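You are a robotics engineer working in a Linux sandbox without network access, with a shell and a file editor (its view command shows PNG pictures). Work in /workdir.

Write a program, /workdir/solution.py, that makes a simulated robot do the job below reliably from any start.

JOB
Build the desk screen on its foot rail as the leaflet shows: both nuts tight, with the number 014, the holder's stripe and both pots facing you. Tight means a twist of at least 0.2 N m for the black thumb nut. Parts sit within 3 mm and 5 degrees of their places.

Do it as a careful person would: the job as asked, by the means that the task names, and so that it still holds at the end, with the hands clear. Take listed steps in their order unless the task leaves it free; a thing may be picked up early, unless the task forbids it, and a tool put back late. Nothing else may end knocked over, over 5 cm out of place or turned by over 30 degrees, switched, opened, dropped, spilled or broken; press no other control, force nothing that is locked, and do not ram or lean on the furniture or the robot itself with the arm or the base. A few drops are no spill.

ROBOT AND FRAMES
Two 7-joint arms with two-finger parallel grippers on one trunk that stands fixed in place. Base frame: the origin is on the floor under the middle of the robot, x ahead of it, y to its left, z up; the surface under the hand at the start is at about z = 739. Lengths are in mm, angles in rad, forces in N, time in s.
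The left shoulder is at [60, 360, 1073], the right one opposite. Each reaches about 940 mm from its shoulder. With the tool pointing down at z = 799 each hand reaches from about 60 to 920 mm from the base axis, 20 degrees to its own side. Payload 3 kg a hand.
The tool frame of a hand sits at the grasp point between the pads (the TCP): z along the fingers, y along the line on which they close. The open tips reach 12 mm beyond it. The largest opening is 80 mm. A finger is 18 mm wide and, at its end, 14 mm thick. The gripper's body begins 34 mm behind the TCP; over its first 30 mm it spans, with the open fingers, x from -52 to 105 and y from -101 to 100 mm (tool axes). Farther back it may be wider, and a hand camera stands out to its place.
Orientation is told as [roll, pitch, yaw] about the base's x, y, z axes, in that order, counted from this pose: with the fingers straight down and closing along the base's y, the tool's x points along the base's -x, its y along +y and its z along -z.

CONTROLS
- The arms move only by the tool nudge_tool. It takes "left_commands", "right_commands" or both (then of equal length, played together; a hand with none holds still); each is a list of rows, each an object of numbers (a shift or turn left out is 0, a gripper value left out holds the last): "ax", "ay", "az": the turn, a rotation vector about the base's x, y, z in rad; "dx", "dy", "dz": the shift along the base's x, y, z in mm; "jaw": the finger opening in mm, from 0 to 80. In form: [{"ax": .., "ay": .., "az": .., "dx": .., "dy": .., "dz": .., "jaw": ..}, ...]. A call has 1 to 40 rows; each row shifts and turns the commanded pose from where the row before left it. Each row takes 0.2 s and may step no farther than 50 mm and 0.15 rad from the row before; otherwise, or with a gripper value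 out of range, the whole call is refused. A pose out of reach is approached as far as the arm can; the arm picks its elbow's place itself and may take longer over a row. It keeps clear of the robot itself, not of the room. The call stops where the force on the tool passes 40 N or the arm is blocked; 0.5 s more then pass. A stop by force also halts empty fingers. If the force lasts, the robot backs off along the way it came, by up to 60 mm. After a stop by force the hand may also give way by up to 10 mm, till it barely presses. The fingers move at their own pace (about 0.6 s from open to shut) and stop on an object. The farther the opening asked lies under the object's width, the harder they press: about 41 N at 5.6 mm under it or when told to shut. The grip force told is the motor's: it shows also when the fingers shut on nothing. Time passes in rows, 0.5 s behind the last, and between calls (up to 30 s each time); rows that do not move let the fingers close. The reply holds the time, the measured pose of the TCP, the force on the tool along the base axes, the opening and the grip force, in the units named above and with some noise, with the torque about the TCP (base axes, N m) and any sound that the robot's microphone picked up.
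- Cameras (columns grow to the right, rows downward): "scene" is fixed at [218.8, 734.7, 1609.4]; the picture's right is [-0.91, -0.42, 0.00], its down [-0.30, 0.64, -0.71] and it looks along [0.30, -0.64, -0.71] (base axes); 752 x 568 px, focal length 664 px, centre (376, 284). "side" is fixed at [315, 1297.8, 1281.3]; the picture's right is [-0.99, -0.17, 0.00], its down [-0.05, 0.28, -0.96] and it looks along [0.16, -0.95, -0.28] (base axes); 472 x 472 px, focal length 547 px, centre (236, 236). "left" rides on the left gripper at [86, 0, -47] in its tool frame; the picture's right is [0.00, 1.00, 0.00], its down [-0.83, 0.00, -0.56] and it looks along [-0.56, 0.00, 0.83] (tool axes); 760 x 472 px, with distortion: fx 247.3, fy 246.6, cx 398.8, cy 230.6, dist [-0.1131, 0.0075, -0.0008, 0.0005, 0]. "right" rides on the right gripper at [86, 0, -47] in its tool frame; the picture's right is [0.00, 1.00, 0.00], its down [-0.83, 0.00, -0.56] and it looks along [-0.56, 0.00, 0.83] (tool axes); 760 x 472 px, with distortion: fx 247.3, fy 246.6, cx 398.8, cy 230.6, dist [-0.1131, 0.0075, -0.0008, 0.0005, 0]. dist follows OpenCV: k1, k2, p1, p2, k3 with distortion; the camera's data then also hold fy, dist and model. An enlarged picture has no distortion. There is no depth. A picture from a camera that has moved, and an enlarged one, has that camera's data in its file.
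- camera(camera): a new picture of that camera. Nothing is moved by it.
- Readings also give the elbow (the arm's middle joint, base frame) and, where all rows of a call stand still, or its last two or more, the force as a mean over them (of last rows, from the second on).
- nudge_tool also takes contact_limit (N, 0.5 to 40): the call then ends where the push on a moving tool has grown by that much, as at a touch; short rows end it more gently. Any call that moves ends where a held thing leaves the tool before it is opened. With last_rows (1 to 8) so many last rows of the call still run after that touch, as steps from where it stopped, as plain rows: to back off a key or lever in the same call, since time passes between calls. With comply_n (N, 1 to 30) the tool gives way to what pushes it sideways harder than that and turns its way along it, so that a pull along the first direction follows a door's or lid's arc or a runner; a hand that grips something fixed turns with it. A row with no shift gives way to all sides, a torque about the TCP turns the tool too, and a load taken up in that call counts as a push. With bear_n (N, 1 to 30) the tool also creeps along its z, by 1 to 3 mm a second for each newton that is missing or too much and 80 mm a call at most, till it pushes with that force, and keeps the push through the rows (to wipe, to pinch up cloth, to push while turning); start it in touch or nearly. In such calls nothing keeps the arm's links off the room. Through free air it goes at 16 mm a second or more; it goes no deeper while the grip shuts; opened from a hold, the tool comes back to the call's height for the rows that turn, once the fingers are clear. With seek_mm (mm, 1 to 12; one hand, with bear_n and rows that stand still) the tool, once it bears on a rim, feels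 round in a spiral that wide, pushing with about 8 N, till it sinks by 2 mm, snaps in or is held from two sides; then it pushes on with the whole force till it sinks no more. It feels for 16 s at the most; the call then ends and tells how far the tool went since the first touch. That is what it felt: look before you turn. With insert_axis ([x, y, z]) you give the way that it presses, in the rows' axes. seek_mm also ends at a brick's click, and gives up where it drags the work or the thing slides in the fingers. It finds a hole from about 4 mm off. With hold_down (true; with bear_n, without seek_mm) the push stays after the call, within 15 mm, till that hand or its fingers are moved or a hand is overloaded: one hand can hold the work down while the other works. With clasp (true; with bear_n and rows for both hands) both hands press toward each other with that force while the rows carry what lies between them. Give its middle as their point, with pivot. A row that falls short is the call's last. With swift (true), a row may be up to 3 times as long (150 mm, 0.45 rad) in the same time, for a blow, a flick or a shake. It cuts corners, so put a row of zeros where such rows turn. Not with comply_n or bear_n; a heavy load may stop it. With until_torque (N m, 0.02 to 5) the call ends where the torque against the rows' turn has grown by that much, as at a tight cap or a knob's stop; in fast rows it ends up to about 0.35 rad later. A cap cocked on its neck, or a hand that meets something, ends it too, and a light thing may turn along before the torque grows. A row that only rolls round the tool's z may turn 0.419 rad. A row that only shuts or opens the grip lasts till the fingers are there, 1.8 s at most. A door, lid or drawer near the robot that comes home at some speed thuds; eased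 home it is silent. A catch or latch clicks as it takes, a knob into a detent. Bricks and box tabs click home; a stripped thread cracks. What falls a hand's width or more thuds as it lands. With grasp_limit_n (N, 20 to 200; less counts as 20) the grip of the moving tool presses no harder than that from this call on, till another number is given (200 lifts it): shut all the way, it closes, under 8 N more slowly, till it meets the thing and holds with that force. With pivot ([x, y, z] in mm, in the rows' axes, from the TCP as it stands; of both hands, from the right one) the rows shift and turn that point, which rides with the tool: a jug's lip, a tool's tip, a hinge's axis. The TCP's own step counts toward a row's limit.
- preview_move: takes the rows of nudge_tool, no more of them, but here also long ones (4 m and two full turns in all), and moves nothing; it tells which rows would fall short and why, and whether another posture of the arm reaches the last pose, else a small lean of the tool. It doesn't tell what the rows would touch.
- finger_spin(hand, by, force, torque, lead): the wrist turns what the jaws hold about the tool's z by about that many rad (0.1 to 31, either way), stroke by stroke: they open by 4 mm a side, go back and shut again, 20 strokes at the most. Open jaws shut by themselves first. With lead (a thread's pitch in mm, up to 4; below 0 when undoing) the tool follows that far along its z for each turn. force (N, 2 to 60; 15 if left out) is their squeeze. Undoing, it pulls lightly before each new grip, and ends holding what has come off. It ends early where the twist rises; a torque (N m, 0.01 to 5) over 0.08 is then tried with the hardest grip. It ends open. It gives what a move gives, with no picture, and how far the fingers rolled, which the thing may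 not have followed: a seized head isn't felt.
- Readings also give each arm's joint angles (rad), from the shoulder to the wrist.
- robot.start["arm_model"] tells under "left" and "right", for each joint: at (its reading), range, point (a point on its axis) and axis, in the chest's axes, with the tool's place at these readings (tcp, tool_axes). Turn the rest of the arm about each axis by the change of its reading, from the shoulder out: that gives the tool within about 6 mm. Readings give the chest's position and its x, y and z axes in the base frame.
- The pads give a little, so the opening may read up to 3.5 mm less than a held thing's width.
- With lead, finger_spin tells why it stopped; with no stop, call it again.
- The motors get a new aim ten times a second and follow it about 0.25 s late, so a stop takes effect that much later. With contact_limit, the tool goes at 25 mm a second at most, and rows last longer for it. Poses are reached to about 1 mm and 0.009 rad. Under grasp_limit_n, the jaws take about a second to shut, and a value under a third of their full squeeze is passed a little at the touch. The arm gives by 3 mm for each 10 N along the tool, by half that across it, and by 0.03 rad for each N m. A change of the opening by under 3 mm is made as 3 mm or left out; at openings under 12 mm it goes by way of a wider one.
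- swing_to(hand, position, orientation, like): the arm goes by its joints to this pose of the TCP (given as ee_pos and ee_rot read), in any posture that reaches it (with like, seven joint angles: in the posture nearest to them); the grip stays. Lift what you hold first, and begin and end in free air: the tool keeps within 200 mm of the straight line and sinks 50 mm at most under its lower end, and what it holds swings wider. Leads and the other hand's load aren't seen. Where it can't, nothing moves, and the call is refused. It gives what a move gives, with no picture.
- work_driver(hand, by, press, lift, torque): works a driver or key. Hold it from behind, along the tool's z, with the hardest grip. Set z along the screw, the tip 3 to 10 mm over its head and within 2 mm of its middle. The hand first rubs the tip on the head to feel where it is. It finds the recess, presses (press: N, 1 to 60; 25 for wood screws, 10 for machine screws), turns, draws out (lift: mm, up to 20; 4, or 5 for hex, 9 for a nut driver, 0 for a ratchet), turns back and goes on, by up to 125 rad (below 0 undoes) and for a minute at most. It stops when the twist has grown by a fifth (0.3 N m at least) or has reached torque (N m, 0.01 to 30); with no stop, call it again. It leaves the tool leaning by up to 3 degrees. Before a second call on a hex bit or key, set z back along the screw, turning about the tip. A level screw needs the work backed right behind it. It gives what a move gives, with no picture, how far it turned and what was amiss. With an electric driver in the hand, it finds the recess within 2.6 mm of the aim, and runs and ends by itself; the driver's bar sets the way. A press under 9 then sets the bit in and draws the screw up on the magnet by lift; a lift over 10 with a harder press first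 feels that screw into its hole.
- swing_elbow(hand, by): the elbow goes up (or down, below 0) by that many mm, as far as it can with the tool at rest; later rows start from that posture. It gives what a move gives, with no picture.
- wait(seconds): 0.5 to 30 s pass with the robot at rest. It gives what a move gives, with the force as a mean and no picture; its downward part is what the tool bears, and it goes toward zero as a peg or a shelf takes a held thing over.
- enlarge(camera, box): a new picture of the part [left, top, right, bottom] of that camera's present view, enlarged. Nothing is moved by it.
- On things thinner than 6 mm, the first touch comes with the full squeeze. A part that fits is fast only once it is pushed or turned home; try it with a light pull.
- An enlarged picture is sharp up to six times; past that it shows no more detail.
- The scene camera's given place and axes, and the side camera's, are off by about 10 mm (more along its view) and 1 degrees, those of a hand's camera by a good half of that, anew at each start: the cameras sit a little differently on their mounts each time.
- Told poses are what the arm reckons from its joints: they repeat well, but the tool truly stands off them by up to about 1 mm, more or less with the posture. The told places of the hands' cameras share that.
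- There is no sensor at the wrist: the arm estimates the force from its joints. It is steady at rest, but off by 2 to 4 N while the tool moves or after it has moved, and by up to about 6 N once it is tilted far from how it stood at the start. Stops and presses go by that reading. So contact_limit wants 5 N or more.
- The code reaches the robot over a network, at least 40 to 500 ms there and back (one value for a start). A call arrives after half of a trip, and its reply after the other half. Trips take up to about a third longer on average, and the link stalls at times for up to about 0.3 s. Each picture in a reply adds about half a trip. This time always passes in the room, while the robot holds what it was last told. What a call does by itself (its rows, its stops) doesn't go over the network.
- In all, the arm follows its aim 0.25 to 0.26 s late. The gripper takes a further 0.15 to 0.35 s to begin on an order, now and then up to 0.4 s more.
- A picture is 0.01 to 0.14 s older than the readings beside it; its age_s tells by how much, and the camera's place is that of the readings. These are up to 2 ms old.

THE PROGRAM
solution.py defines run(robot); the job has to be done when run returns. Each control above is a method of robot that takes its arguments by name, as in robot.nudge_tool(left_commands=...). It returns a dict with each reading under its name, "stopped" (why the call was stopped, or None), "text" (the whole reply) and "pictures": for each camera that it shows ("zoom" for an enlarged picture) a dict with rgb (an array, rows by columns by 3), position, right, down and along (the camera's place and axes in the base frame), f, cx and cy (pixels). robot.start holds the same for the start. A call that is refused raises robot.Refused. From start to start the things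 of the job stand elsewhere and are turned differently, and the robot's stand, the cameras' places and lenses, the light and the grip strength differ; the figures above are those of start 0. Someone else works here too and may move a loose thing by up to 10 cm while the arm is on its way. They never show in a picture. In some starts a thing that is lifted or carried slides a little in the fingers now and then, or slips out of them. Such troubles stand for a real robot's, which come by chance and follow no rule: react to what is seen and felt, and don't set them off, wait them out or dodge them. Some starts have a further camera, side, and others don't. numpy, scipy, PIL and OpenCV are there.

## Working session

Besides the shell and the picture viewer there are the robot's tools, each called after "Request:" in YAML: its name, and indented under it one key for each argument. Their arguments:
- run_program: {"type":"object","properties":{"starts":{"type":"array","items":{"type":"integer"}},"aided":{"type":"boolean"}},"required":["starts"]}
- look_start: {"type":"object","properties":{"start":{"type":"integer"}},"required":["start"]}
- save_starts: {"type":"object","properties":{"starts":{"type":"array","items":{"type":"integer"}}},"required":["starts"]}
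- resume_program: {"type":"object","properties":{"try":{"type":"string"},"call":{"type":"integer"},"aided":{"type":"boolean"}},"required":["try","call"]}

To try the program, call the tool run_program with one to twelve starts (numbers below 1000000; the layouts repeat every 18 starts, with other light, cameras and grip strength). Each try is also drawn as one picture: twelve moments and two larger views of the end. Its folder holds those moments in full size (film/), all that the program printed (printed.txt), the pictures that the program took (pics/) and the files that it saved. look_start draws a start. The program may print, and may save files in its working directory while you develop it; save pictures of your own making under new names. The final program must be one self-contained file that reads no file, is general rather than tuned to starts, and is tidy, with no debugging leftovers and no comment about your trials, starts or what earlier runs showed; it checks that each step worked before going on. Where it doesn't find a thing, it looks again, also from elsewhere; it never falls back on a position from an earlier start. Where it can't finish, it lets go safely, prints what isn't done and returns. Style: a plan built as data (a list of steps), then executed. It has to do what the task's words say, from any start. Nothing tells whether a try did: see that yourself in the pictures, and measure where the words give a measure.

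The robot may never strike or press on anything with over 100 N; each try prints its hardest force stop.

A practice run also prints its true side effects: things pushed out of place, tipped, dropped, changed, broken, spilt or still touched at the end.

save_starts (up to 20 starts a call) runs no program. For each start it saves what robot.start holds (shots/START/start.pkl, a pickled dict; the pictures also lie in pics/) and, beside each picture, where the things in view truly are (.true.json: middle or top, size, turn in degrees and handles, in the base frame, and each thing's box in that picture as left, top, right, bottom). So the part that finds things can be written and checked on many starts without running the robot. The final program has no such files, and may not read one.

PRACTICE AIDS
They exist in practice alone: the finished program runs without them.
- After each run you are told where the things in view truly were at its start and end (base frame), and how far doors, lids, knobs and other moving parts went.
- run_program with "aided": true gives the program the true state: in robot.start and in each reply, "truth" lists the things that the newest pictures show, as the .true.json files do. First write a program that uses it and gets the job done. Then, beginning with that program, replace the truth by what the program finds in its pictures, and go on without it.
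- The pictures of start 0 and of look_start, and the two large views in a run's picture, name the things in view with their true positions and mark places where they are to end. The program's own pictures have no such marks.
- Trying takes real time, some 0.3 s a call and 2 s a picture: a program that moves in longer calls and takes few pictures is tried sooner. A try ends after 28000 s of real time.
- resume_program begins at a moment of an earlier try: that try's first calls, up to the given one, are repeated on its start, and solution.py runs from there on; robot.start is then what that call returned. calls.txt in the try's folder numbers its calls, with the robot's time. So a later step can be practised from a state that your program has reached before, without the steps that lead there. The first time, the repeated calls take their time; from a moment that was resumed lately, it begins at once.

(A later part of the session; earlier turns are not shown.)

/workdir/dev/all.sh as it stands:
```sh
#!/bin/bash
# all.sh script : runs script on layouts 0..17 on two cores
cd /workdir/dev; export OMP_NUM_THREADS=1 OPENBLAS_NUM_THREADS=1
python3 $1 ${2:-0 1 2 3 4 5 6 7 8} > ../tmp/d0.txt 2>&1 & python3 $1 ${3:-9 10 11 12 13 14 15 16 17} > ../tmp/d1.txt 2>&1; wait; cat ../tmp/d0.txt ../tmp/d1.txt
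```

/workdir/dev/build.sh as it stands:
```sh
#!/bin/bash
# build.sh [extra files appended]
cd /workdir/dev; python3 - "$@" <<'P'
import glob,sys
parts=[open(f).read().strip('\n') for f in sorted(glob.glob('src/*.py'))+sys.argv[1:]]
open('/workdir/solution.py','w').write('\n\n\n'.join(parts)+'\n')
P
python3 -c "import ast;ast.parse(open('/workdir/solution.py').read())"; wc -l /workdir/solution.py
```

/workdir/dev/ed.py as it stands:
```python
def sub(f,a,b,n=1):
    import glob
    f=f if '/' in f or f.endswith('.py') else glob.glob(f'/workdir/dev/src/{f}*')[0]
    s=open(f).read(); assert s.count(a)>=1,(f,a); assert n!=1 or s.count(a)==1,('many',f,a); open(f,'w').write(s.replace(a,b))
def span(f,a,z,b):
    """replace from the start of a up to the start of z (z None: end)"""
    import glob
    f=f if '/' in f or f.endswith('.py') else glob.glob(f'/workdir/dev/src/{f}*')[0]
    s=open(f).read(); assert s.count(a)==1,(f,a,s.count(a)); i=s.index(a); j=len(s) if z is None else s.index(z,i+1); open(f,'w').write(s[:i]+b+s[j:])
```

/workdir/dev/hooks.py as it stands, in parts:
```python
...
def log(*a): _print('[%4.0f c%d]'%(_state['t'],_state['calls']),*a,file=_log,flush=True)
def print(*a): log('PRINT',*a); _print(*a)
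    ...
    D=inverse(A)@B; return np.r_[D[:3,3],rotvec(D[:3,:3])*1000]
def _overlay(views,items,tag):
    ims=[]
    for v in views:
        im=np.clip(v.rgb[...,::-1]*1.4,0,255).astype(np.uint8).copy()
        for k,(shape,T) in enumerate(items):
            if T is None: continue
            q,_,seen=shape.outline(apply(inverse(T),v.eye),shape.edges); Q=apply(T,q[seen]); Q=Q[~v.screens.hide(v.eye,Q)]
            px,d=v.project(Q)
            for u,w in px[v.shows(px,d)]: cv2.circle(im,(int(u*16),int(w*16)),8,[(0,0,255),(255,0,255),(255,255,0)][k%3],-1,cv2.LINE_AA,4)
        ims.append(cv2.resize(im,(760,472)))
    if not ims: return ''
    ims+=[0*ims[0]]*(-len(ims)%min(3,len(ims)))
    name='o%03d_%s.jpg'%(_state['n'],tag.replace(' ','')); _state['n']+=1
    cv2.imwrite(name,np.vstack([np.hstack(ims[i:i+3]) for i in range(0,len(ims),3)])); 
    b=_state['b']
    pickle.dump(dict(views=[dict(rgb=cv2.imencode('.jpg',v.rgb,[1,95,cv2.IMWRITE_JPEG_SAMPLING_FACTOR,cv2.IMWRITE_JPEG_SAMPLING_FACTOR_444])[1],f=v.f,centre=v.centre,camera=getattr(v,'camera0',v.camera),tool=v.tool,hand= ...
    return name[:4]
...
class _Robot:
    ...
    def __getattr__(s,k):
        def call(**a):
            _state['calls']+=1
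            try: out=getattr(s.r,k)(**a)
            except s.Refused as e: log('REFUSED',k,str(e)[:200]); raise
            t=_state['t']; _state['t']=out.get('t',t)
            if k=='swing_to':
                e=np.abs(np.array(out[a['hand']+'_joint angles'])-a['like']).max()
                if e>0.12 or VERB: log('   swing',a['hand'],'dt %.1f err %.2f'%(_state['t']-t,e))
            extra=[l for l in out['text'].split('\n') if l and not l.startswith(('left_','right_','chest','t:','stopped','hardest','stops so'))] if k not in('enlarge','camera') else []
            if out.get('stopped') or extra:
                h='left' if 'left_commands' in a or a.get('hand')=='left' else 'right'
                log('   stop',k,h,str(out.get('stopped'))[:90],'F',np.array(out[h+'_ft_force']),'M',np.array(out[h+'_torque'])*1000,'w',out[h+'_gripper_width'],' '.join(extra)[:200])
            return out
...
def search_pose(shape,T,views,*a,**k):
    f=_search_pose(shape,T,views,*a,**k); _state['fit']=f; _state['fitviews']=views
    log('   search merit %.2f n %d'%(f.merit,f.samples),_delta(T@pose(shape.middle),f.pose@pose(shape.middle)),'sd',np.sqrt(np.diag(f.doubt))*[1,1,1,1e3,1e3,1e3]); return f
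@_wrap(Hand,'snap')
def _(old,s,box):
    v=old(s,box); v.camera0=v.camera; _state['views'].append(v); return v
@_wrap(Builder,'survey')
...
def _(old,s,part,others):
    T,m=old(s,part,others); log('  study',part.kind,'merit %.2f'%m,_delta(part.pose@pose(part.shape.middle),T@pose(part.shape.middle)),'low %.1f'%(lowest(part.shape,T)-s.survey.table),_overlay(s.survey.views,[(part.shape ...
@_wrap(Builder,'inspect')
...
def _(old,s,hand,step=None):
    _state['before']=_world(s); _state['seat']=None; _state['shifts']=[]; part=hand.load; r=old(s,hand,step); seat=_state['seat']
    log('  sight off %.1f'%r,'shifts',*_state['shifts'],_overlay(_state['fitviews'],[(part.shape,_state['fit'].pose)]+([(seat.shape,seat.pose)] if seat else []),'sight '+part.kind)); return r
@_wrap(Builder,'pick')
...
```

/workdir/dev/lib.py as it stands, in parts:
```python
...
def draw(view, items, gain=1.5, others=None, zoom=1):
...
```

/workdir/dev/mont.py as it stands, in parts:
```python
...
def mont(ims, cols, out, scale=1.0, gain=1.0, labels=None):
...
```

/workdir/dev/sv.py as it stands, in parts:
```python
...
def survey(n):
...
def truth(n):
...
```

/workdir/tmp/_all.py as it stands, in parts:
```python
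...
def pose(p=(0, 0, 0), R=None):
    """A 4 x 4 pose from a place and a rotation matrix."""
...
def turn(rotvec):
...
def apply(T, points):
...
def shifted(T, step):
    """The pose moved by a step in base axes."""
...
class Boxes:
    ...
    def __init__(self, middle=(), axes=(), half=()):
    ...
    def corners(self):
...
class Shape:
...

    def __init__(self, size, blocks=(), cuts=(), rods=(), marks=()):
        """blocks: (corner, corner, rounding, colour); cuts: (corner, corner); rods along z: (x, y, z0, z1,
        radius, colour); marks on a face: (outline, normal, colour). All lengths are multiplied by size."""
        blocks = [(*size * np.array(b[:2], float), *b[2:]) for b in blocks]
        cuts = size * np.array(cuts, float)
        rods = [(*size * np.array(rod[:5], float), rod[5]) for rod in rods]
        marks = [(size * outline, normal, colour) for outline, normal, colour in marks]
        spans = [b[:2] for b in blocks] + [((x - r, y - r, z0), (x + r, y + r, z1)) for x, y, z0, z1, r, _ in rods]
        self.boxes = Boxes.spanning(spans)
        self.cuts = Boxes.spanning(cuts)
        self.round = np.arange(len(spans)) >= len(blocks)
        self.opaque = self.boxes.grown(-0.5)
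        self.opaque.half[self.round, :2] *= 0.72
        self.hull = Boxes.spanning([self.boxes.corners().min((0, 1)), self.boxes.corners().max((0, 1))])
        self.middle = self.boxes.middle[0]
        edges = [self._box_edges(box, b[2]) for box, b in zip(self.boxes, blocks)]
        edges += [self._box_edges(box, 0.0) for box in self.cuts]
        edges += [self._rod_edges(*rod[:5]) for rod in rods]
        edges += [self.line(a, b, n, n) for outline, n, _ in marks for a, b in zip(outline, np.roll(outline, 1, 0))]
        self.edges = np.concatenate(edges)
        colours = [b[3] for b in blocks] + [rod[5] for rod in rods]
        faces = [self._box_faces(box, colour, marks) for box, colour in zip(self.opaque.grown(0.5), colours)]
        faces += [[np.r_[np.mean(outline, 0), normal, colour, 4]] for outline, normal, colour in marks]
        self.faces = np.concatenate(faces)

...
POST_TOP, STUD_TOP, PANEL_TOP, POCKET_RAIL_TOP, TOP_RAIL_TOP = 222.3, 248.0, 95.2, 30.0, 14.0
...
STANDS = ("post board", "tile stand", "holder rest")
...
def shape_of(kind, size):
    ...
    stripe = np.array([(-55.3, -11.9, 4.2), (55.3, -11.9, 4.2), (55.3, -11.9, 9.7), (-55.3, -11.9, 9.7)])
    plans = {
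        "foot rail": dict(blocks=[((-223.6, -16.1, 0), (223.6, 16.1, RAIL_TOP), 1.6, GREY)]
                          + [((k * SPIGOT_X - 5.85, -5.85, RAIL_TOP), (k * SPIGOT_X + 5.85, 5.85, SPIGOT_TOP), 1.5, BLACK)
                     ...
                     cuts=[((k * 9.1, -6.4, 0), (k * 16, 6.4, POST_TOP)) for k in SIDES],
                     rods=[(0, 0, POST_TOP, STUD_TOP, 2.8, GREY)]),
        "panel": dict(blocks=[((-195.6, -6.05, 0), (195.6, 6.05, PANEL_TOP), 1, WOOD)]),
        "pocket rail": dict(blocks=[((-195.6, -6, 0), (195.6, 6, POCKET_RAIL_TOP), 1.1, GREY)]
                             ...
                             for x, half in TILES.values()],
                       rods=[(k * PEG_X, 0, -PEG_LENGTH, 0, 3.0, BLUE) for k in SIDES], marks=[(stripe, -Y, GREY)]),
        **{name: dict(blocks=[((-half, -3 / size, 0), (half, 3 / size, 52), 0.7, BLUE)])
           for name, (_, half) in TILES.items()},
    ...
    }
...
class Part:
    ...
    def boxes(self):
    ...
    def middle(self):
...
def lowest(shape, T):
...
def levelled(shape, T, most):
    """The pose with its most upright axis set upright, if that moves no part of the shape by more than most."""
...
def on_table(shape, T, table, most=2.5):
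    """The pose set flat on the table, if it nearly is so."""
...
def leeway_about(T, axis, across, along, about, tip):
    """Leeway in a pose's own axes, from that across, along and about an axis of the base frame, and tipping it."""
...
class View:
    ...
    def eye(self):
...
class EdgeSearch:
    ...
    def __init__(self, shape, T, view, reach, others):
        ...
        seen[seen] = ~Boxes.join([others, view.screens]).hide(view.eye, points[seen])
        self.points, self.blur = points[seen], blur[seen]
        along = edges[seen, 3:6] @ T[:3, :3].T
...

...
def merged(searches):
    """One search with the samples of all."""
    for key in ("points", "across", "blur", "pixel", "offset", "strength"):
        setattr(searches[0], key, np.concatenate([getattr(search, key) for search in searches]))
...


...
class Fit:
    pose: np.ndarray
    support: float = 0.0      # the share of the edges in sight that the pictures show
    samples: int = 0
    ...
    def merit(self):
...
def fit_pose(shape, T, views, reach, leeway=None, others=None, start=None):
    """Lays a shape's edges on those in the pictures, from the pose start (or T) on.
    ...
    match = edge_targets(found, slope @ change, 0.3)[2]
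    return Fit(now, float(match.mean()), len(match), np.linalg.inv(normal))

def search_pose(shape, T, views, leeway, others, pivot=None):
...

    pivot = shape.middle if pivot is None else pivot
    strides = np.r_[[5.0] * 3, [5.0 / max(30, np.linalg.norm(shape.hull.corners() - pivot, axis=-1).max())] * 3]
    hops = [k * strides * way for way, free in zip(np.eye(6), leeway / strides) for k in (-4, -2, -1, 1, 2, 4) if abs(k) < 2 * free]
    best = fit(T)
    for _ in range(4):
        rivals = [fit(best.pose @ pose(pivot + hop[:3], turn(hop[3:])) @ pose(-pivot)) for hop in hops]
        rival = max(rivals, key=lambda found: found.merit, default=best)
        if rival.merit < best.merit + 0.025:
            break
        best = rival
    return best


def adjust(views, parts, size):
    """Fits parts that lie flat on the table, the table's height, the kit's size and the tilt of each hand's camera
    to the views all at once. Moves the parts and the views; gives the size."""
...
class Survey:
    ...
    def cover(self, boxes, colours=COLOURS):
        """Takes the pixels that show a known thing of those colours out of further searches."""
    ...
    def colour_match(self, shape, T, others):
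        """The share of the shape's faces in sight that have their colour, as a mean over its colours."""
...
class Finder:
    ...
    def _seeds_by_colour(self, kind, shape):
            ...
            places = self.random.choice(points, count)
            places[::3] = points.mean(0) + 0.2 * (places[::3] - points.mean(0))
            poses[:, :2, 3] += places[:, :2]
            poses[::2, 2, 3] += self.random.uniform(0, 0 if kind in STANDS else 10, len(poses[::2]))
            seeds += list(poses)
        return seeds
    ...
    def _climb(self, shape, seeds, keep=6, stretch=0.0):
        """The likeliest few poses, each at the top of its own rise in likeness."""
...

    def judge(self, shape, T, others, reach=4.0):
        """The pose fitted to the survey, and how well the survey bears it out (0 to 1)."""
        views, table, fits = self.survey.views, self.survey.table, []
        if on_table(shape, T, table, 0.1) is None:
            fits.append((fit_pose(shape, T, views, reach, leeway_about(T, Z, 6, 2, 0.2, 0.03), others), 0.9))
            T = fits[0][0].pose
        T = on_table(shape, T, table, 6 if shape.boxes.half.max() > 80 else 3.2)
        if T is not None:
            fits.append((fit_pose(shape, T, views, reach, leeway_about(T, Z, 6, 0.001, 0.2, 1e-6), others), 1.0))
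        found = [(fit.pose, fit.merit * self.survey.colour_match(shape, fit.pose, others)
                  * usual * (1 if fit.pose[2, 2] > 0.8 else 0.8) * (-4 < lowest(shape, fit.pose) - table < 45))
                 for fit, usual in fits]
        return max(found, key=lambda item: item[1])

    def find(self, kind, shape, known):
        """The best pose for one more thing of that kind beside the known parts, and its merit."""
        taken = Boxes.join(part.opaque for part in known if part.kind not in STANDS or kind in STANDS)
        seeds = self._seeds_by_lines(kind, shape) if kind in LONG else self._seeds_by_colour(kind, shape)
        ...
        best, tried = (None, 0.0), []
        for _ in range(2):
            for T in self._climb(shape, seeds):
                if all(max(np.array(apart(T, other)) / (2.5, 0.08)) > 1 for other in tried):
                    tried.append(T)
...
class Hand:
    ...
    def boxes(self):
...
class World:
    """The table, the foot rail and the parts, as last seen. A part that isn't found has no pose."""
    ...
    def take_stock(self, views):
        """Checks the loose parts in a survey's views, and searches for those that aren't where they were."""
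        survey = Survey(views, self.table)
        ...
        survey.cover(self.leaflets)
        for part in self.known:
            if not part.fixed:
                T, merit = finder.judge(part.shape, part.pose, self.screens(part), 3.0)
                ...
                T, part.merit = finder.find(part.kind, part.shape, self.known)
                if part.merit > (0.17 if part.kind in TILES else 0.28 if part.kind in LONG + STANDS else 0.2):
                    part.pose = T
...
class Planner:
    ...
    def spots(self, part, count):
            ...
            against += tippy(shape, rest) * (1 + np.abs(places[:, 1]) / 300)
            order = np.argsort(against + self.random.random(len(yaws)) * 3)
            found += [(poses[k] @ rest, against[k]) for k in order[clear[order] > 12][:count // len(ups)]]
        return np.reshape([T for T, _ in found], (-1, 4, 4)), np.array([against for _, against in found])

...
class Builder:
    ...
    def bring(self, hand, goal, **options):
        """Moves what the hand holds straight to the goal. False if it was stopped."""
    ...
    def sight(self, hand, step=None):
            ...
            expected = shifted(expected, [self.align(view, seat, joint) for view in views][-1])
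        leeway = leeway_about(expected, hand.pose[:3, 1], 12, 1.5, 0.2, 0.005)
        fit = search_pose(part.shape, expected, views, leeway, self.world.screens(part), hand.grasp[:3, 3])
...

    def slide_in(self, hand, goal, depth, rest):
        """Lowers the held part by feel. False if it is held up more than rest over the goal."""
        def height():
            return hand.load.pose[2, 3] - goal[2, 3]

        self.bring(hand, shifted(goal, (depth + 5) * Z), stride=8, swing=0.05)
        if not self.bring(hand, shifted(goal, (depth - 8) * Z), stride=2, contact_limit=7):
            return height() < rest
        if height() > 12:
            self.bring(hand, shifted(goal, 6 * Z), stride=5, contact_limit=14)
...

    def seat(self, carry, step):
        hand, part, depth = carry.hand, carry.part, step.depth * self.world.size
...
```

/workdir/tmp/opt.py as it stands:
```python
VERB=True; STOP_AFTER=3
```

```bash
cd /workdir/dev; cp -r src ../tmp/src_ctx4; cat > det.py <<'P'
from sv import *
NAMES={'post':'grooved post','panel':'cloth panel','pocket rail':'pocket rail','top rail':'top rail','nut':'black thumb nut','holder':'blue number holder','tile 0':'figure zero tile','tile 1':'figure one tile','tile 4':'figure four tile','cup':'green pen cup','caddy':'orange clip caddy'}
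def compare(tr,p):
    c=apply(p.pose,p.shape.hull.middle[0]); T=[t for t in tr if t['name']==NAMES.get(p.kind,p.kind)]
    if not T: return None
    t=min(T,key=lambda t:np.linalg.norm(c-t['centre']))
    tilt=np.degrees(np.arccos(np.clip(p.pose[2,2],-1,1))); yaw=np.degrees(np.arctan2(p.pose[1,0],p.pose[0,0])); per=360 if p.kind in ('pocket rail','holder','cup','caddy') else 180
    dy=0 if p.kind=='nut' or abs(p.pose[2,0])>.9 else (yaw-t['yaw']+per/2)%per-per/2
    return np.linalg.norm(c-t['centre']),dy,tilt-t['tilt']
def run(n):
    t0=time.time(); V=survey(n); w=World(); w.take_stock(V); tr=truth(n); out=''
    s0=[t for t in tr if t['name']=='top rail'][0]['size'][0]/447; z0=min(t['foot_top_z'][0] for t in tr if 'nut' in t['name'])
    for p in w.parts[1:]:
        out+=' %s%.0f'%(p.kind[:2]+p.kind[-1]+':',100*p.merit)
        if p.pose is None: out+='[NONE]'; continue
        e=compare(tr,p)
        if e and (e[0]>4.5 or abs(e[1])>6 or abs(e[2])>6): out+='[BAD %.0f %.0f %.0f]'%e
    print('%d ds %.3f dz %.1f |'%(n,w.size-s0,w.table-z0),out,'leaf',len(w.leaflets),'t %.0f'%(time.time()-t0),flush=True)
    mont([draw(v,[(p.shape,p.pose) for p in w.known]) for v in V],3,f'/workdir/tmp/det{n}.png')
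    return V,w
if __name__=='__main__':
    for n in map(int,sys.argv[1:]): run(n)
P
python3 - <<'P'
from ed import *
sub('20','def __init__(self, size, blocks=(), cuts=(), rods=(), marks=()):','def __init__(self, size, blocks=(), cuts=(), rods=(), marks=(), perch=0.0):')
sub('20','''marks on a face: (outline, normal, colour). All lengths are multiplied by size."""
''','''marks on a face: (outline, normal, colour); perch: how far over the table its stand
        holds it. All lengths are multiplied by size."""
        self.levels = sorted({0.0, size * perch})
''')
sub('25','rods=[(0, 0, POST_TOP, STUD_TOP, 2.8, GREY)]),','rods=[(0, 0, POST_TOP, STUD_TOP, 2.8, GREY)], perch=12),')
sub('25','(195.6, 6.05, PANEL_TOP), 1, WOOD)]),','(195.6, 6.05, PANEL_TOP), 1, WOOD)], perch=8),')
sub('25','marks=[(stripe, -Y, GREY)]),','marks=[(stripe, -Y, GREY)], perch=5),')
sub('25','(half, 3 / size, 52), 0.7, BLUE)])','(half, 3 / size, 52), 0.7, BLUE)], perch=4)')
sub('30','self.points, self.blur = points[seen], blur[seen]','self.points, self.blur, self.family = points[seen], blur[seen], np.abs(edges[seen, 3:6]).argmax(1)')
sub('30','"points", "across", "blur",','"points", "family", "across", "blur",')
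sub('30','''    return Fit(now, float(match.mean()), len(match), np.linalg.inv(normal))''','''    weight = 1 / (np.bincount(found.family)[found.family] + 40)
    return Fit(now, float(np.average(match, weights=weight)), len(match), np.linalg.inv(normal))''')
sub('30','# the share of the edges in sight that the pictures show','# the share of the edges in sight that the pictures show, each direction counting alike')
span('37','    def judge(self','    def find(self','''    def judge(self, shape, T, others, reach=4.0):
        """The pose fitted to the survey, and how well the survey bears it out (0 to 1)."""
        views, table, fits = self.survey.views, self.survey.table, []
        if all(on_table(shape, T, table + level, 0.1) is None for level in shape.levels):
            fits.append((fit_pose(shape, T, views, reach, leeway_about(T, Z, 6, 2, 0.2, 0.03), others), 0.88))
            T = fits[0][0].pose
        T = levelled(shape, T, 7 if shape.boxes.half.max() > 80 else 3.2)
        for level in [] if T is None else shape.levels[:1 + (T[2, 2] > 0.8)]:
            S = on_table(shape, T, table + level, 5 + shape.levels[-1])
            if S is not None:
                fits.append((fit_pose(shape, S, views, reach, leeway_about(S, Z, 6, 0.001, 0.2, 1e-6), others), 1.0))
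        found = [(fit.pose, fit.merit * self.survey.colour_match(shape, fit.pose, others)
                  * usual * (1 if fit.pose[2, 2] > 0.8 else 0.8) * (-4 < lowest(shape, fit.pose) - table < 45))
                 for fit, usual in fits]
        return max(found, key=lambda item: item[1])

''')
sub('37','''            poses[::2, 2, 3] += self.random.uniform(0, 0 if kind in STANDS else 10, len(poses[::2]))
''','''            poses[::3, 2, 3] += self.random.uniform(0, 0 if kind in STANDS else 10, len(poses[::3]))
            poses[1::3, 2, 3] += shape.levels[-1] * (poses[1::3, 2, 2] > 0.8)
''')
sub('37','places[::3] = points.mean(0) + 0.2 * (places[::3] - points.mean(0))','places[:count // 3] += 0.8 * (points.mean(0) - places[:count // 3])')
sub('60','''            order = np.argsort(against + self.random.random(len(yaws)) * 3)
            found += [(poses[k] @ rest, against[k]) for k in order[clear[order] > 12][:count // len(ups)]]
''','''            rank = np.where(clear > 12, against + self.random.random(len(yaws)), np.inf)
            for _ in range(min(count // len(ups), np.isfinite(rank).sum())):
                k = rank.argmin()
                found.append((poses[k] @ rest, against[k]))
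                rank += 1.5 * np.exp(-np.linalg.norm(places - places[k], axis=1) / 60)
                rank[k] = np.inf
''')
P
./all.sh det.py
```

```text
0 ds -0.001 dz -0.0 |  tol:36 pol:44 nut:58 nut:54 cup:41 cay:27 pal:47 pal:48 pot:41 pot:39 hor:36 ti4:33 ti0:27 ti1:27 pod:43 tid:44 hot:21[NONE] leaf 1 t 26
1 ds -0.002 dz -0.5 |  tol:47 pol:48 nut:63 nut:63 cup:39 cay:37 pal:61 pal:65 pot:50 pot:48 hor:48 ti4:32 ti0:30 ti1:29 pod:49 tid:59 hot:47 leaf 1 t 27
2 ds 0.000 dz -0.5 |  tol:53 pol:49 nut:59 nut:57 cup:41 cay:41 pal:71 pal:71 pot:52 pot:38 hor:41 ti4:29 ti0:26 ti1:25 pod:51 tid:60 hot:24[NONE] leaf 1 t 26
3 ds 0.000 dz -0.8 |  tol:48 pol:46 nut:62 nut:58 cup:47 cay:46 pal:59 pal:60 pot:40 pot:34 hor:0[NONE] ti4:38 ti0:20[BAD 265 0 90] ti1:26[BAD 298 0 90] pod:46 tid:46 hot:34 leaf 1 t 27
4 ds -0.000 dz -0.3 |  tol:53 pol:57 nut:61 nut:63 cup:48 cay:46 pal:69 pal:72 pot:58 pot:55 hor:63 ti4:37 ti0:31 ti1:30 pod:49 tid:57 hot:21[NONE] leaf 1 t 28
5 ds 0.000 dz -0.7 |  tol:51 pol:49 nut:55 nut:52 cup:39 cay:35 pal:65 pal:63 pot:49 pot:42 hor:49 ti4:42 ti0:40 ti1:38 pod:48 tid:59 hot:30[BAD 10 -0 0] leaf 1 t 28
6 ds -0.001 dz 0.0 |  tol:45 pol:50 nut:59 nut:52 cup:42 cay:43 pal:46 pal:38 pot:55 pot:44 hor:57 ti4:29 ti0:28 ti1:29 pod:47 tid:58 hot:34 leaf 1 t 25
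7 ds -0.001 dz 0.2 |  tol:53 pol:50 nut:61 nut:57 cup:32 cay:38 pal:64 pal:72 pot:52 pot:51 hor:65 ti4:34 ti0:29 ti1:22 pod:47 tid:50 hot:30 leaf 1 t 29
8 ds -0.002 dz 0.1 |  tol:42 pol:52 nut:62 nut:54 cup:53 cay:34 pal:59 pal:57 pot:54 pot:53 hor:51 ti4:36 ti0:31 ti1:29 pod:52 tid:50 hot:34 leaf 1 t 25
9 ds -0.001 dz -0.9 |  tol:53 pol:54 nut:68 nut:65 cup:50 cay:40 pal:74 pal:76 pot:64 pot:55 hor:66 ti4:41 ti0:43 ti1:43 pod:53 tid:58 hot:41 leaf 1 t 25
10 ds -0.001 dz -0.8 |  tol:51 pol:48 nut:57 nut:47 cup:35 cay:46 pal:57 pal:59 pot:59 pot:39 hor:59[BAD 1 -180 0] ti4:30 ti0:30 ti1:31 pod:55 tid:54 hot:38 leaf 1 t 27
11 ds -0.000 dz 0.1 |  tol:46 pol:47 nut:57 nut:56 cup:38 cay:35 pal:64 pal:69 pot:46 pot:48 hor:46 ti4:36 ti0:31 ti1:26 pod:49 tid:55 hot:33[BAD 9 -0 0] leaf 1 t 28
12 ds 0.000 dz -1.3 |  tol:49 pol:46 nut:59 nut:55 cup:47 cay:46 pal:69 pal:68 pot:51 pot:44 hor:55 ti4:35 ti0:34 ti1:33 pod:51 tid:68 hot:42 leaf 1 t 30
13 ds -0.003 dz -0.3 |  tol:41 pol:52 nut:62 nut:59 cup:42 cay:41 pal:66 pal:65 pot:53 pot:46 hor:51 ti4:34[BAD 3 2 8] ti0:32 ti1:26[BAD 4 1 8] pod:46 tid:49 hot:29 leaf 1 t 28
14 ds -0.001 dz -0.8 |  tol:61 pol:56 nut:68 nut:58 cup:57 cay:49 pal:69 pal:68 pot:58 pot:52 hor:69 ti4:42 ti0:39 ti1:37 pod:58 tid:66 hot:23[NONE] leaf 1 t 27
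15 ds -0.000 dz -0.3 |  tol:54 pol:44 nut:64 nut:63 cup:40 cay:34 pal:72 pal:70 pot:46 pot:49 hor:59 ti4:35 ti0:30 ti1:30 pod:48 tid:65 hot:38 leaf 1 t 26
16 ds -0.002 dz -0.8 |  tol:43 pol:49 nut:50 nut:50 cup:35 cay:37 pal:58 pal:71 pot:41 pot:34 hor:54 ti4:26 ti0:29 ti1:26 pod:48 tid:55 hot:29[BAD 600 84 0] leaf 1 t 28
17 ds -0.001 dz -0.3 |  tol:37 pol:46 nut:55 nut:53 cup:37 cay:26 pal:59 pal:56 pot:45 pot:37 hor:51 ti4:25 ti0:27 ti1:27 pod:42 tid:45 hot:10[NONE] leaf 1 t 25
```

```bash
cd /workdir/dev; python3 - <<'P'
from ed import *
span('50','''        for part in self.known:
            if not part.fixed:''','''                if part.merit >''','''        earlier = [(part.kind, part.pose) for part in self.known if not part.fixed]
        for part in self.known:
            if part.fixed:
                survey.cover(part.boxes, part.shape.faces[:, 6])
            else:
                part.pose = None
        for part in self.parts:
            if part.pose is None:
                T, part.merit = finder.find(part, self.known, [T for kind, T in earlier if kind == part.kind])
''')
sub('50',"Checks the loose parts in a survey's views, and searches for those that aren't where they were.","Searches a survey's views for all that isn't built in yet.")
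sub('37','''    def find(self, kind, shape, known):
        """The best pose for one more thing of that kind beside the known parts, and its merit."""
''','''    def find(self, part, known, earlier):
        """The best pose for the part beside the known ones, and its merit. The earlier poses are tried too."""
        kind, shape = part.kind, part.shape
''')
sub('37','''        for _ in range(2):
            for T in self._climb(shape, seeds):
''','''        for _ in range(2):
            for T in [*earlier, *self._climb(shape, seeds)]:
''')
span('70','    def slide_in','    def seat(','''    def slide_in(self, hand, goal, depth, rest):
        """Lowers the held part by feel. False if it is held up more than rest over the goal."""
        self.bring(hand, shifted(goal, (depth + 5) * Z), stride=8, swing=0.05)
        for height, stride, limit in ((depth - 8, 2, 7), (6, 5, 12), (-3, 2, 10)):
            if hand.load.pose[2, 3] - goal[2, 3] > height + 3 and not hand.stopped:
                self.bring(hand, shifted(goal, height * Z), stride=stride, contact_limit=limit)
        return hand.load.pose[2, 3] - goal[2, 3] < rest

''')
span('30','    pivot = shape.middle if pivot is None','def adjust','''    pivot = shape.middle if pivot is None else pivot
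    strides = np.r_[[5.0] * 3, [5.0 / max(30, np.linalg.norm(shape.hull.corners() - pivot, axis=-1).max())] * 3]
    hops = [k * strides * way for way, free in zip(np.eye(6), leeway / strides) for k in range(-12, 13) if 0 < abs(k) < 2 * free]
    best = fit(T)
    for _ in range(4):
        rivals = [fit(best.pose @ pose(pivot + hop[:3], turn(hop[3:])) @ pose(-pivot)) for hop in hops
                  if best.merit < 0.6 or np.abs(hop / strides).max() < 2.5]
        rival = max(rivals, key=lambda found: found.merit, default=best)
        if rival.merit < best.merit + 0.025:
            break
        best = rival
    return best


''')
sub('70','hand.pose[:3, 1], 12, 1.5, 0.2, 0.005)','hand.pose[:3, 1], 25, 1.5, 0.2, 0.005)')
sub('hooks.py',"('left_','right_','chest','t:','stopped','hardest','stops so')","('left_','right_','chest','t:','stopped','hardest','stops so','left joints','right joints','truth')")
sub('hooks.py',"""            t=_state['t'];""","""            if out.get('truth'): _state['truth']=out['truth']
            t=_state['t'];""")
sub('hooks.py',"def _overlay(","""_NAMES={'post':'grooved post','panel':'cloth panel','nut':'black thumb nut','holder':'blue number holder','tile 0':'figure zero tile','tile 1':'figure one tile','tile 4':'figure four tile','cup':'green pen cup','caddy':'orange clip caddy'}
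def _err(p,T=None):
    T=p.pose if T is None else T; tr=[t for v in _state['views'][-3:] for t in getattr(v,'truth',None) or [] if t['name']==_NAMES.get(p.kind,p.kind) and 'centre' in t]
    if T is None or not tr: return ''
    c=apply(T,p.shape.hull.middle[0]); t=min(tr[::-1],key=lambda t:np.linalg.norm(c-t['centre'])//60)
    tilt=np.degrees(np.arccos(np.clip(T[2,2],-1,1))); yaw=np.degrees(np.arctan2(T[1,0],T[0,0])); per=180 if p.kind in ('post','panel','top rail') else 360
    dy=0 if p.kind=='nut' or abs(T[2,0])>.9 else (yaw-t['yaw']+per/2)%per-per/2; e=np.r_[c-t['centre'],dy,tilt-t['tilt']]
    return ('err' if np.abs(e).max()<2.6 else 'ERR')+'(%.1f %.1f %.1f|%.0f %.0f)'%tuple(e)
def _overlay(""")
sub('hooks.py',"v.camera0=v.camera;","v.camera0=v.camera; v.truth=_state.pop('truth',None);")
sub('hooks.py',"tool=v.tool,hand=v.hand,","tool=v.tool,hand=v.hand,truth=getattr(v,'truth',None),")
sub('hooks.py',"'low %.1f'%(lowest(part.shape,T)-s.survey.table),","'low %.1f'%(lowest(part.shape,T)-s.survey.table),_err(part,T),")
sub('hooks.py',"log('  sight off %.1f'%r,'shifts',","log('  sight off %.1f'%r,_err(part),'shifts',")
sub('hooks.py',"'sd',np.sqrt(np.diag(f.doubt))*[1,1,1,1e3,1e3,1e3])","'sd',np.sqrt(np.diag(f.doubt))*[1,1,1,1e3,1e3,1e3],*[_err(p,f.pose) for p in _state['b'].world.parts if p.shape is shape][:1])")
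P
echo "VERB=False; STOP_AFTER=None" > ../tmp/opt.py; ./build.sh hooks.py ../tmp/opt.py; ./all.sh fake.py "0 4 9" "12 17 14" | cut -c1-150
```

```text
2100 /workdir/solution.py
LAYOUT 0
  caddy       caddy       r w59 tilt 23>23 at [ 0. -1. 31.] cost 12.0 to [ 706. -515.] up [0. 0. 1.]
  holder      holder      l w17 tilt 0>0 at [23.  3.  8.] cost 25.2 to [542. 451.] up [0. 1. 0.]
  right nut   nut         l w29 tilt 23>23 at [-1. -0. 18.] cost 14.2 to [473. 117.] up [0. 0. 1.]
  holder      holder      l w17 tilt 23>68 at [-24.   5.   8.] cost 19.3 to [554. 374.] up [-1.  0.  0.]
   views 0
  holder      holder      l w25 tilt 68>22 at [-1.  0. 18.] cost 8.2 SEAT
  cup         cup         r w59 tilt 0>0 at [ 0.  0. 71.] cost 9.8 to [ 735. -520.] up [0. 0. 1.]
  cpu 42 sim 1382 swings 270
LAYOUT 4
  right nut   nut         r w27 tilt 0>0 at [ 0.  0. 15.] cost 10.8 to [ 726. -519.] up [0. 0. 1.]
  right nut   nut         r w27 tilt 0>0 at [ 0.  0. 15.] cost 10.8 to [ 799. -515.] up [0. 0. 1.]
  pocket rail pocket rail r w12 tilt 0>0 at [-0.  0. 22.] cost 7.2 to [ 483. -436.] up [0. 0. 1.]
  caddy       caddy       r w56 tilt 0>0 at [ 0.  0. 30.] cost 9.3 to [402. -68.] up [0. 0. 1.]
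  cup         cup         r w56 tilt 23>23 at [ 0.  1. 67.] cost 11.0 to [ 475. -416.] up [0. 0. 1.]
  cpu 37 sim 1342 swings 265
LAYOUT 9
  pocket rail pocket rail l w12 tilt 23>23 at [-68.   0.  22.] cost 9.0 SEAT
  cup         cup         l w55 tilt 0>0 at [ 0.  0. 66.] cost 9.5 to [ 521. -199.] up [0. 0. 1.]
  caddy       caddy       r w55 tilt 23>23 at [ 0.  1. 29.] cost 9.5 to [461. -23.] up [0. 0. 1.]
  cpu 29 sim 1206 swings 240
LAYOUT 12
  left nut    nut         r w25 tilt 0>0 at [ 0. -0. 15.] cost 10.5 to [ 479. -196.] up [0. 0. 1.]
right nut: there is no way to move the nut
right nut: there is no way to move the nut
right nut: there is no way to move the nut
right nut: there is no way to move the nut
right nut: there is no way to move the nut
right nut: there is no way to move the nut
right nut: there is no way to move the nut
  FAILED right nut
  cpu 29 sim 758 swings 158
LAYOUT 17
  pocket rail pocket rail r w11 tilt 0>0 at [-0.  0. 21.] cost 7.4 to [ 713. -480.] up [0. 0. 1.]
right nut: there is no way to move the nut
right nut: there is no way to move the nut
right nut: there is no way to move the nut
right nut: there is no way to move the nut
right nut: there is no way to move the nut
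right nut: there is no way to move the nut
right nut: there is no way to move the nut
  FAILED right nut
  cpu 28 sim 816 swings 178
LAYOUT 14
  pocket rail pocket rail r w12 tilt 0>0 at [-0.  0. 22.] cost 7.8 to [ 780. -449.] up [0. 0. 1.]
  cup         cup         l w57 tilt 0>0 at [ 0.  0. 68.] cost 10.8 to [ 562. -213.] up [0. 0. 1.]
  left nut    nut         r w27 tilt 0>0 at [ 0.  0. 16.] cost 11.8 to [462.   9.] up [0. 0. 1.]
  caddy       caddy       r w57 tilt 0>0 at [ 0.  0. 30.] cost 9.2 to [ 507. -402.] up [0. 0. 1.]
  cpu 36 sim 1356 swings 274
```

Request:
run_program:
  starts: [4,9,14,7,0,1]
  aided: true

```text
start 4: the program ran to its end; ended at 1831 s after 843 calls; force stops 0; side effects: none; picture: runs/024_start4/film.png
truly, at the start (base frame, mm): grooved post middle [442.0, -432.0, 870.0], turned 161.0 degrees; grooved post middle [587.0, -538.0, 870.0], turned -87.0 degrees; cloth panel middle [612.0, 294.0, 802.0], turned -10.0 degrees; cloth panel middle [600.0, 225.0, 802.0], turned -10.0 degrees; pocket rail middle [515.0, -35.0, 761.0], turned -107.0 degrees; green pen cup middle [316.0, -464.0, 783.0], turned -46.0 degrees; orange clip caddy middle [785.0, -410.0, 765.0], turned -131.0 degrees; top rail middle [397.0, -99.0, 753.0], turned -97.0 degrees; blue number holder middle [325.0, -150.0, 764.0], turned -99.0 degrees; figure zero tile middle [357.0, 83.0, 776.0], turned -104.0 degrees; figure one tile middle [342.0, 25.0, 776.0], turned -104.0 degrees; figure four tile middle [372.0, 147.0, 776.0], turned -104.0 degrees; black thumb nut middle [678.0, -340.0, 754.0], turned -63.0 degrees; black thumb nut middle [735.0, -252.0, 754.0], turned -68.0 degrees; post board middle [591.0, -439.0, 761.0], turned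 -97.0 degrees; tile stand middle [357.0, 83.0, 753.0], turned -104.0 degrees
truly, at the end (base frame, mm): grooved post middle [565.0, -280.0, 886.0], turned -99.0 degrees; grooved post middle [615.0, 128.0, 886.0], turned -100.0 degrees; cloth panel middle [590.0, -76.0, 810.0], turned -97.0 degrees; cloth panel middle [590.0, -75.0, 935.0], turned -97.0 degrees; pocket rail middle [584.0, -75.0, 872.0], turned -97.0 degrees; green pen cup middle [316.0, -464.0, 783.0], turned -46.0 degrees; orange clip caddy middle [785.0, -410.0, 765.0], turned -131.0 degrees; top rail middle [590.0, -75.0, 990.0], turned -97.0 degrees; blue number holder middle [590.0, -75.0, 1000.0], turned -96.0 degrees; figure zero tile middle [595.0, -34.0, 1027.0], turned 84.0 degrees; figure one tile middle [590.0, -73.0, 1027.0], turned 84.0 degrees; figure four tile middle [586.0, -114.0, 1027.0], turned 84.0 degrees; black thumb nut middle [565.0, -280.0, 1005.0], turned -20.0 degrees; black thumb nut middle [615.0, 128.0, 1005.0], turned 25.0 degrees
caddy: the right arm stopped: stopped (right hand): the arm was blocked (forearm on something outside); the commanded pose is now the measured one
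caddy: the right arm stopped: stopped (right hand): the arm was blocked (forearm on something outside); the commanded pose is now the measured one
caddy: the right arm stopped: stopped (right hand): the arm was blocked (forearm on something outside); the commanded pose is now the measured one
caddy: the right arm stopped: stopped (right hand): the arm was blocked (forearm on something outside); the commanded pose is now the measured one
caddy: the right arm stopped: stopped (right hand): the arm was blocked (forearm on something outside); the commanded pose is now the measured one
caddy: the right arm stopped: stopped (right hand): the arm was blocked (forearm on something outside); the commanded pose is now the measured one
caddy: the right arm stopped: stopped (right hand): the arm was blocked (forearm on something outside); the commanded pose is now the measured one
Not done: caddy, cup

start 9: the program ran to its end; ended at 1430 s after 776 calls; force stops 0; side effects: none; picture: runs/024_start9/film.png
truly, at the start (base frame, mm): grooved post middle [564.0, -303.0, 870.0], turned -89.0 degrees; grooved post middle [685.0, -196.0, 870.0], turned -24.0 degrees; cloth panel middle [515.0, 560.0, 802.0], turned 20.0 degrees; cloth panel middle [539.0, 495.0, 802.0], turned 20.0 degrees; pocket rail middle [579.0, 2.0, 762.0], turned 98.0 degrees; green pen cup middle [721.0, 116.0, 784.0], turned 96.0 degrees; orange clip caddy middle [860.0, -287.0, 766.0], turned 155.0 degrees; top rail middle [483.0, 166.0, 754.0], turned -82.0 degrees; blue number holder middle [423.0, 45.0, 765.0], turned -90.0 degrees; figure zero tile middle [370.0, 291.0, 777.0], turned -67.0 degrees; figure one tile middle [393.0, 236.0, 777.0], turned -67.0 degrees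; figure four tile middle [345.0, 351.0, 777.0], turned -67.0 degrees; black thumb nut middle [654.0, -269.0, 755.0], turned -80.0 degrees; black thumb nut middle [444.0, -82.0, 755.0], turned 75.0 degrees; post board middle [739.0, -160.0, 762.0], turned -79.0 degrees; tile stand middle [370.0, 291.0, 754.0], turned -67.0 degrees
truly, at the end (base frame, mm): grooved post middle [587.0, 384.0, 886.0], turned -82.0 degrees; grooved post middle [665.0, -15.0, 886.0], turned 98.0 degrees; cloth panel middle [626.0, 184.0, 810.0], turned -79.0 degrees; cloth panel middle [626.0, 185.0, 934.0], turned -79.0 degrees; pocket rail middle [620.0, 184.0, 872.0], turned -79.0 degrees; green pen cup middle [612.0, 82.0, 844.0], turned -79.0 degrees; orange clip caddy middle [557.0, 168.0, 766.0], turned 133.0 degrees; top rail middle [625.0, 185.0, 988.0], turned -79.0 degrees; blue number holder middle [626.0, 185.0, 998.0], turned -79.0 degrees; figure zero tile middle [618.0, 223.0, 1025.0], turned 101.0 degrees; figure one tile middle [625.0, 185.0, 1025.0], turned -79.0 degrees; figure four tile middle [633.0, 146.0, 1025.0], turned -79.0 degrees; black thumb nut middle [665.0, -15.0, 1003.0], turned 154.0 degrees; black thumb nut middle [587.0, 384.0, 1003.0], turned -59.0 degrees; panel stand middle [527.0, 527.0, 763.0], turned -70.0 degrees; tile stand middle [370.0, 291.0, 754.0], turned -67.0 degrees
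caddy: the caddy doesn't go in

start 14: the program ran to its end; ended at 1643 s after 850 calls; force stops 0; side effects: none; picture: runs/024_start14/film.png
truly, at the start (base frame, mm): grooved post middle [784.0, -135.0, 861.0], turned -171.0 degrees; grooved post middle [655.0, -337.0, 861.0], turned 36.0 degrees; cloth panel middle [431.0, 480.0, 791.0], turned 22.0 degrees; cloth panel middle [459.0, 414.0, 791.0], turned 22.0 degrees; pocket rail middle [516.0, 66.0, 750.0], turned -74.0 degrees; green pen cup middle [735.0, 135.0, 773.0], turned 8.0 degrees; orange clip caddy middle [481.0, -289.0, 754.0], turned 142.0 degrees; top rail middle [454.0, -1.0, 742.0], turned -79.0 degrees; blue number holder middle [414.0, -121.0, 754.0], turned -81.0 degrees; figure zero tile middle [363.0, 130.0, 765.0], turned -77.0 degrees; figure one tile middle [377.0, 70.0, 765.0], turned -77.0 degrees; figure four tile middle [348.0, 194.0, 765.0], turned -77.0 degrees; black thumb nut middle [639.0, -414.0, 743.0], turned -153.0 degrees; black thumb nut middle [579.0, -316.0, 743.0], turned -127.0 degrees; tile stand middle [363.0, 130.0, 742.0], turned -77.0 degrees; holder rest middle [414.0, -121.0, 743.0], turned -81.0 degrees
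truly, at the end (base frame, mm): grooved post middle [640.0, -114.0, 877.0], turned -79.0 degrees; grooved post middle [544.0, 292.0, 877.0], turned 101.0 degrees; cloth panel middle [592.0, 89.0, 927.0], turned -77.0 degrees; cloth panel middle [592.0, 89.0, 800.0], turned -77.0 degrees; pocket rail middle [586.0, 88.0, 863.0], turned -77.0 degrees; green pen cup middle [582.0, -17.0, 835.0], turned -77.0 degrees; orange clip caddy middle [533.0, 181.0, 853.0], turned -77.0 degrees; top rail middle [592.0, 89.0, 983.0], turned -77.0 degrees; blue number holder middle [592.0, 88.0, 993.0], turned -77.0 degrees; figure zero tile middle [583.0, 128.0, 1021.0], turned -76.0 degrees; figure one tile middle [592.0, 89.0, 1021.0], turned 104.0 degrees; figure four tile middle [602.0, 49.0, 1021.0], turned -77.0 degrees; black thumb nut middle [544.0, 292.0, 999.0], turned 31.0 degrees; black thumb nut middle [640.0, -114.0, 999.0], turned -29.0 degrees; panel stand middle [445.0, 447.0, 751.0], turned -68.0 degrees
left nut: the nut isn't where it was

start 7: the program ran to its end; ended at 1781 s after 890 calls; force stops 0; side effects: none; picture: runs/024_start7/film.png
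truly, at the start (base frame, mm): grooved post middle [668.0, -155.0, 865.0], turned 157.0 degrees; grooved post middle [469.0, -454.0, 865.0], turned 123.0 degrees; cloth panel middle [440.0, 449.0, 792.0], turned 14.0 degrees; cloth panel middle [458.0, 377.0, 792.0], turned 14.0 degrees; pocket rail middle [471.0, 62.0, 749.0], turned -77.0 degrees; green pen cup middle [671.0, -42.0, 773.0], turned 46.0 degrees; orange clip caddy middle [808.0, -96.0, 754.0], turned -142.0 degrees; top rail middle [395.0, -14.0, 741.0], turned -80.0 degrees; blue number holder middle [364.0, -183.0, 753.0], turned -83.0 degrees; figure zero tile middle [306.0, 93.0, 765.0], turned -84.0 degrees; figure one tile middle [313.0, 29.0, 765.0], turned -84.0 degrees; figure four tile middle [298.0, 161.0, 765.0], turned -84.0 degrees; black thumb nut middle [521.0, -180.0, 742.0], turned 79.0 degrees; black thumb nut middle [642.0, -459.0, 742.0], turned 162.0 degrees; desk screen leaflet middle [784.0, 419.0, 866.0], turned -81.0 degrees; panel stand middle [449.0, 413.0, 750.0], turned -76.0 degrees
truly, at the end (base frame, mm): grooved post middle [619.0, -187.0, 882.0], turned -82.0 degrees; grooved post middle [538.0, 240.0, 882.0], turned 98.0 degrees; cloth panel middle [578.0, 27.0, 933.0], turned -79.0 degrees; cloth panel middle [578.0, 26.0, 801.0], turned -79.0 degrees; pocket rail middle [573.0, 25.0, 867.0], turned -79.0 degrees; green pen cup middle [563.0, -84.0, 838.0], turned -79.0 degrees; orange clip caddy middle [521.0, 124.0, 857.0], turned -79.0 degrees; top rail middle [579.0, 27.0, 992.0], turned -79.0 degrees; blue number holder middle [579.0, 27.0, 1002.0], turned -79.0 degrees; figure zero tile middle [572.0, 69.0, 1031.0], turned 101.0 degrees; figure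 one tile middle [580.0, 27.0, 1031.0], turned -79.0 degrees; figure four tile middle [588.0, -15.0, 1031.0], turned -79.0 degrees; black thumb nut middle [619.0, -187.0, 1008.0], turned 51.0 degrees; black thumb nut middle [538.0, 240.0, 1008.0], turned 137.0 degrees; panel stand middle [449.0, 413.0, 750.0], turned -76.0 degrees
right post: the post isn't between the fingers as it should be
cup: the cup isn't between the fingers as it should be

start 0: the program ran to its end; ended at 2255 s after 1134 calls; force stops 0; side effects: none; picture: runs/024_start0/film.png
truly, at the start (base frame, mm): grooved post middle [614.0, -480.0, 871.0], turned 180.0 degrees; grooved post middle [644.0, -410.0, 871.0], turned 63.0 degrees; cloth panel middle [607.0, 304.0, 798.0], turned 0.0 degrees; cloth panel middle [607.0, 229.0, 798.0], turned 0.0 degrees; pocket rail middle [448.0, -55.0, 755.0], turned -101.0 degrees; green pen cup middle [424.0, -415.0, 779.0], turned 70.0 degrees; orange clip caddy middle [717.0, -234.0, 759.0], turned -57.0 degrees; top rail middle [394.0, -66.0, 747.0], turned -101.0 degrees; blue number holder middle [487.0, -142.0, 752.0], turned -76.0 degrees; figure zero tile middle [349.0, 71.0, 771.0], turned -104.0 degrees; figure one tile middle [334.0, 9.0, 771.0], turned -104.0 degrees; figure four tile middle [366.0, 138.0, 771.0], turned -104.0 degrees; black thumb nut middle [456.0, -264.0, 748.0], turned -9.0 degrees; black thumb nut middle [606.0, -591.0, 748.0], turned 126.0 degrees; post board middle [534.0, -477.0, 755.0], turned -102.0 degrees; holder rest middle [309.0, -172.0, 761.0], turned -102.0 degrees
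truly, at the end (base frame, mm): grooved post middle [612.0, 97.0, 888.0], turned -105.0 degrees; grooved post middle [520.0, -328.0, 888.0], turned 75.0 degrees; cloth panel middle [566.0, -115.0, 807.0], turned -102.0 degrees; cloth panel middle [566.0, -115.0, 939.0], turned -102.0 degrees; pocket rail middle [560.0, -114.0, 873.0], turned -102.0 degrees; green pen cup middle [509.0, -211.0, 843.0], turned -102.0 degrees; orange clip caddy middle [552.0, -3.0, 863.0], turned -102.0 degrees; top rail middle [566.0, -115.0, 998.0], turned -102.0 degrees; blue number holder middle [566.0, -115.0, 1008.0], turned -102.0 degrees; figure zero tile middle [575.0, -73.0, 1037.0], turned -102.0 degrees; figure one tile middle [567.0, -114.0, 1037.0], turned 78.0 degrees; figure four tile middle [558.0, -156.0, 1037.0], turned -102.0 degrees; black thumb nut middle [520.0, -328.0, 1014.0], turned -116.0 degrees; black thumb nut middle [612.0, 97.0, 1014.0], turned 150.0 degrees; post board middle [534.0, -477.0, 755.0], turned -102.0 degrees
top rail: the top rail doesn't go in
top rail: the top rail doesn't go in
cup: the right arm stopped: stopped (right hand): the arm was blocked (forearm on something outside); the commanded pose is now the measured one
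cup: the right arm stopped: stopped (right hand): the arm was blocked (forearm on something outside); the commanded pose is now the measured one
cup: the right arm stopped: stopped (right hand): the arm was blocked (forearm on something outside); the commanded pose is now the measured one

start 1: the program ran to its end; ended at 1564 s after 828 calls; force stops 0; side effects: none; picture: runs/024_start1/film.png
truly, at the start (base frame, mm): grooved post middle [591.0, -45.0, 868.0], turned -119.0 degrees; grooved post middle [750.0, -389.0, 881.0], turned 3.0 degrees; cloth panel middle [687.0, 422.0, 799.0], turned 3.0 degrees; cloth panel middle [690.0, 351.0, 799.0], turned 3.0 degrees; pocket rail middle [540.0, 20.0, 758.0], turned -100.0 degrees; green pen cup middle [354.0, -418.0, 781.0], turned -63.0 degrees; orange clip caddy middle [522.0, -466.0, 762.0], turned 128.0 degrees; top rail middle [491.0, 59.0, 750.0], turned -96.0 degrees; blue number holder middle [598.0, 58.0, 756.0], turned -94.0 degrees; figure zero tile middle [431.0, 194.0, 773.0], turned -104.0 degrees; figure one tile middle [417.0, 135.0, 773.0], turned -104.0 degrees; figure four tile middle [447.0, 258.0, 773.0], turned -104.0 degrees; black thumb nut middle [483.0, -224.0, 751.0], turned 74.0 degrees; black thumb nut middle [360.0, -253.0, 751.0], turned 64.0 degrees; tile stand middle [431.0, 194.0, 750.0], turned -104.0 degrees; post board middle [721.0, -391.0, 758.0], turned -78.0 degrees
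truly, at the end (base frame, mm): grooved post middle [693.0, 205.0, 885.0], turned -102.0 degrees; grooved post middle [624.0, -206.0, 885.0], turned 78.0 degrees; cloth panel middle [659.0, 0.0, 807.0], turned -99.0 degrees; cloth panel middle [658.0, 0.0, 934.0], turned 81.0 degrees; pocket rail middle [653.0, 1.0, 871.0], turned -99.0 degrees; green pen cup middle [608.0, -95.0, 842.0], turned -99.0 degrees; orange clip caddy middle [640.0, 107.0, 861.0], turned -99.0 degrees; top rail middle [658.0, 0.0, 990.0], turned -99.0 degrees; blue number holder middle [657.0, -1.0, 1000.0], turned -100.0 degrees; figure zero tile middle [664.0, 39.0, 1028.0], turned -100.0 degrees; figure one tile middle [658.0, 1.0, 1028.0], turned 80.0 degrees; figure four tile middle [650.0, -41.0, 1028.0], turned -99.0 degrees; black thumb nut middle [692.0, 205.0, 1005.0], turned -80.0 degrees; black thumb nut middle [623.0, -206.0, 1005.0], turned -44.0 degrees
upper panel: the panel isn't between the fingers as it should be
```

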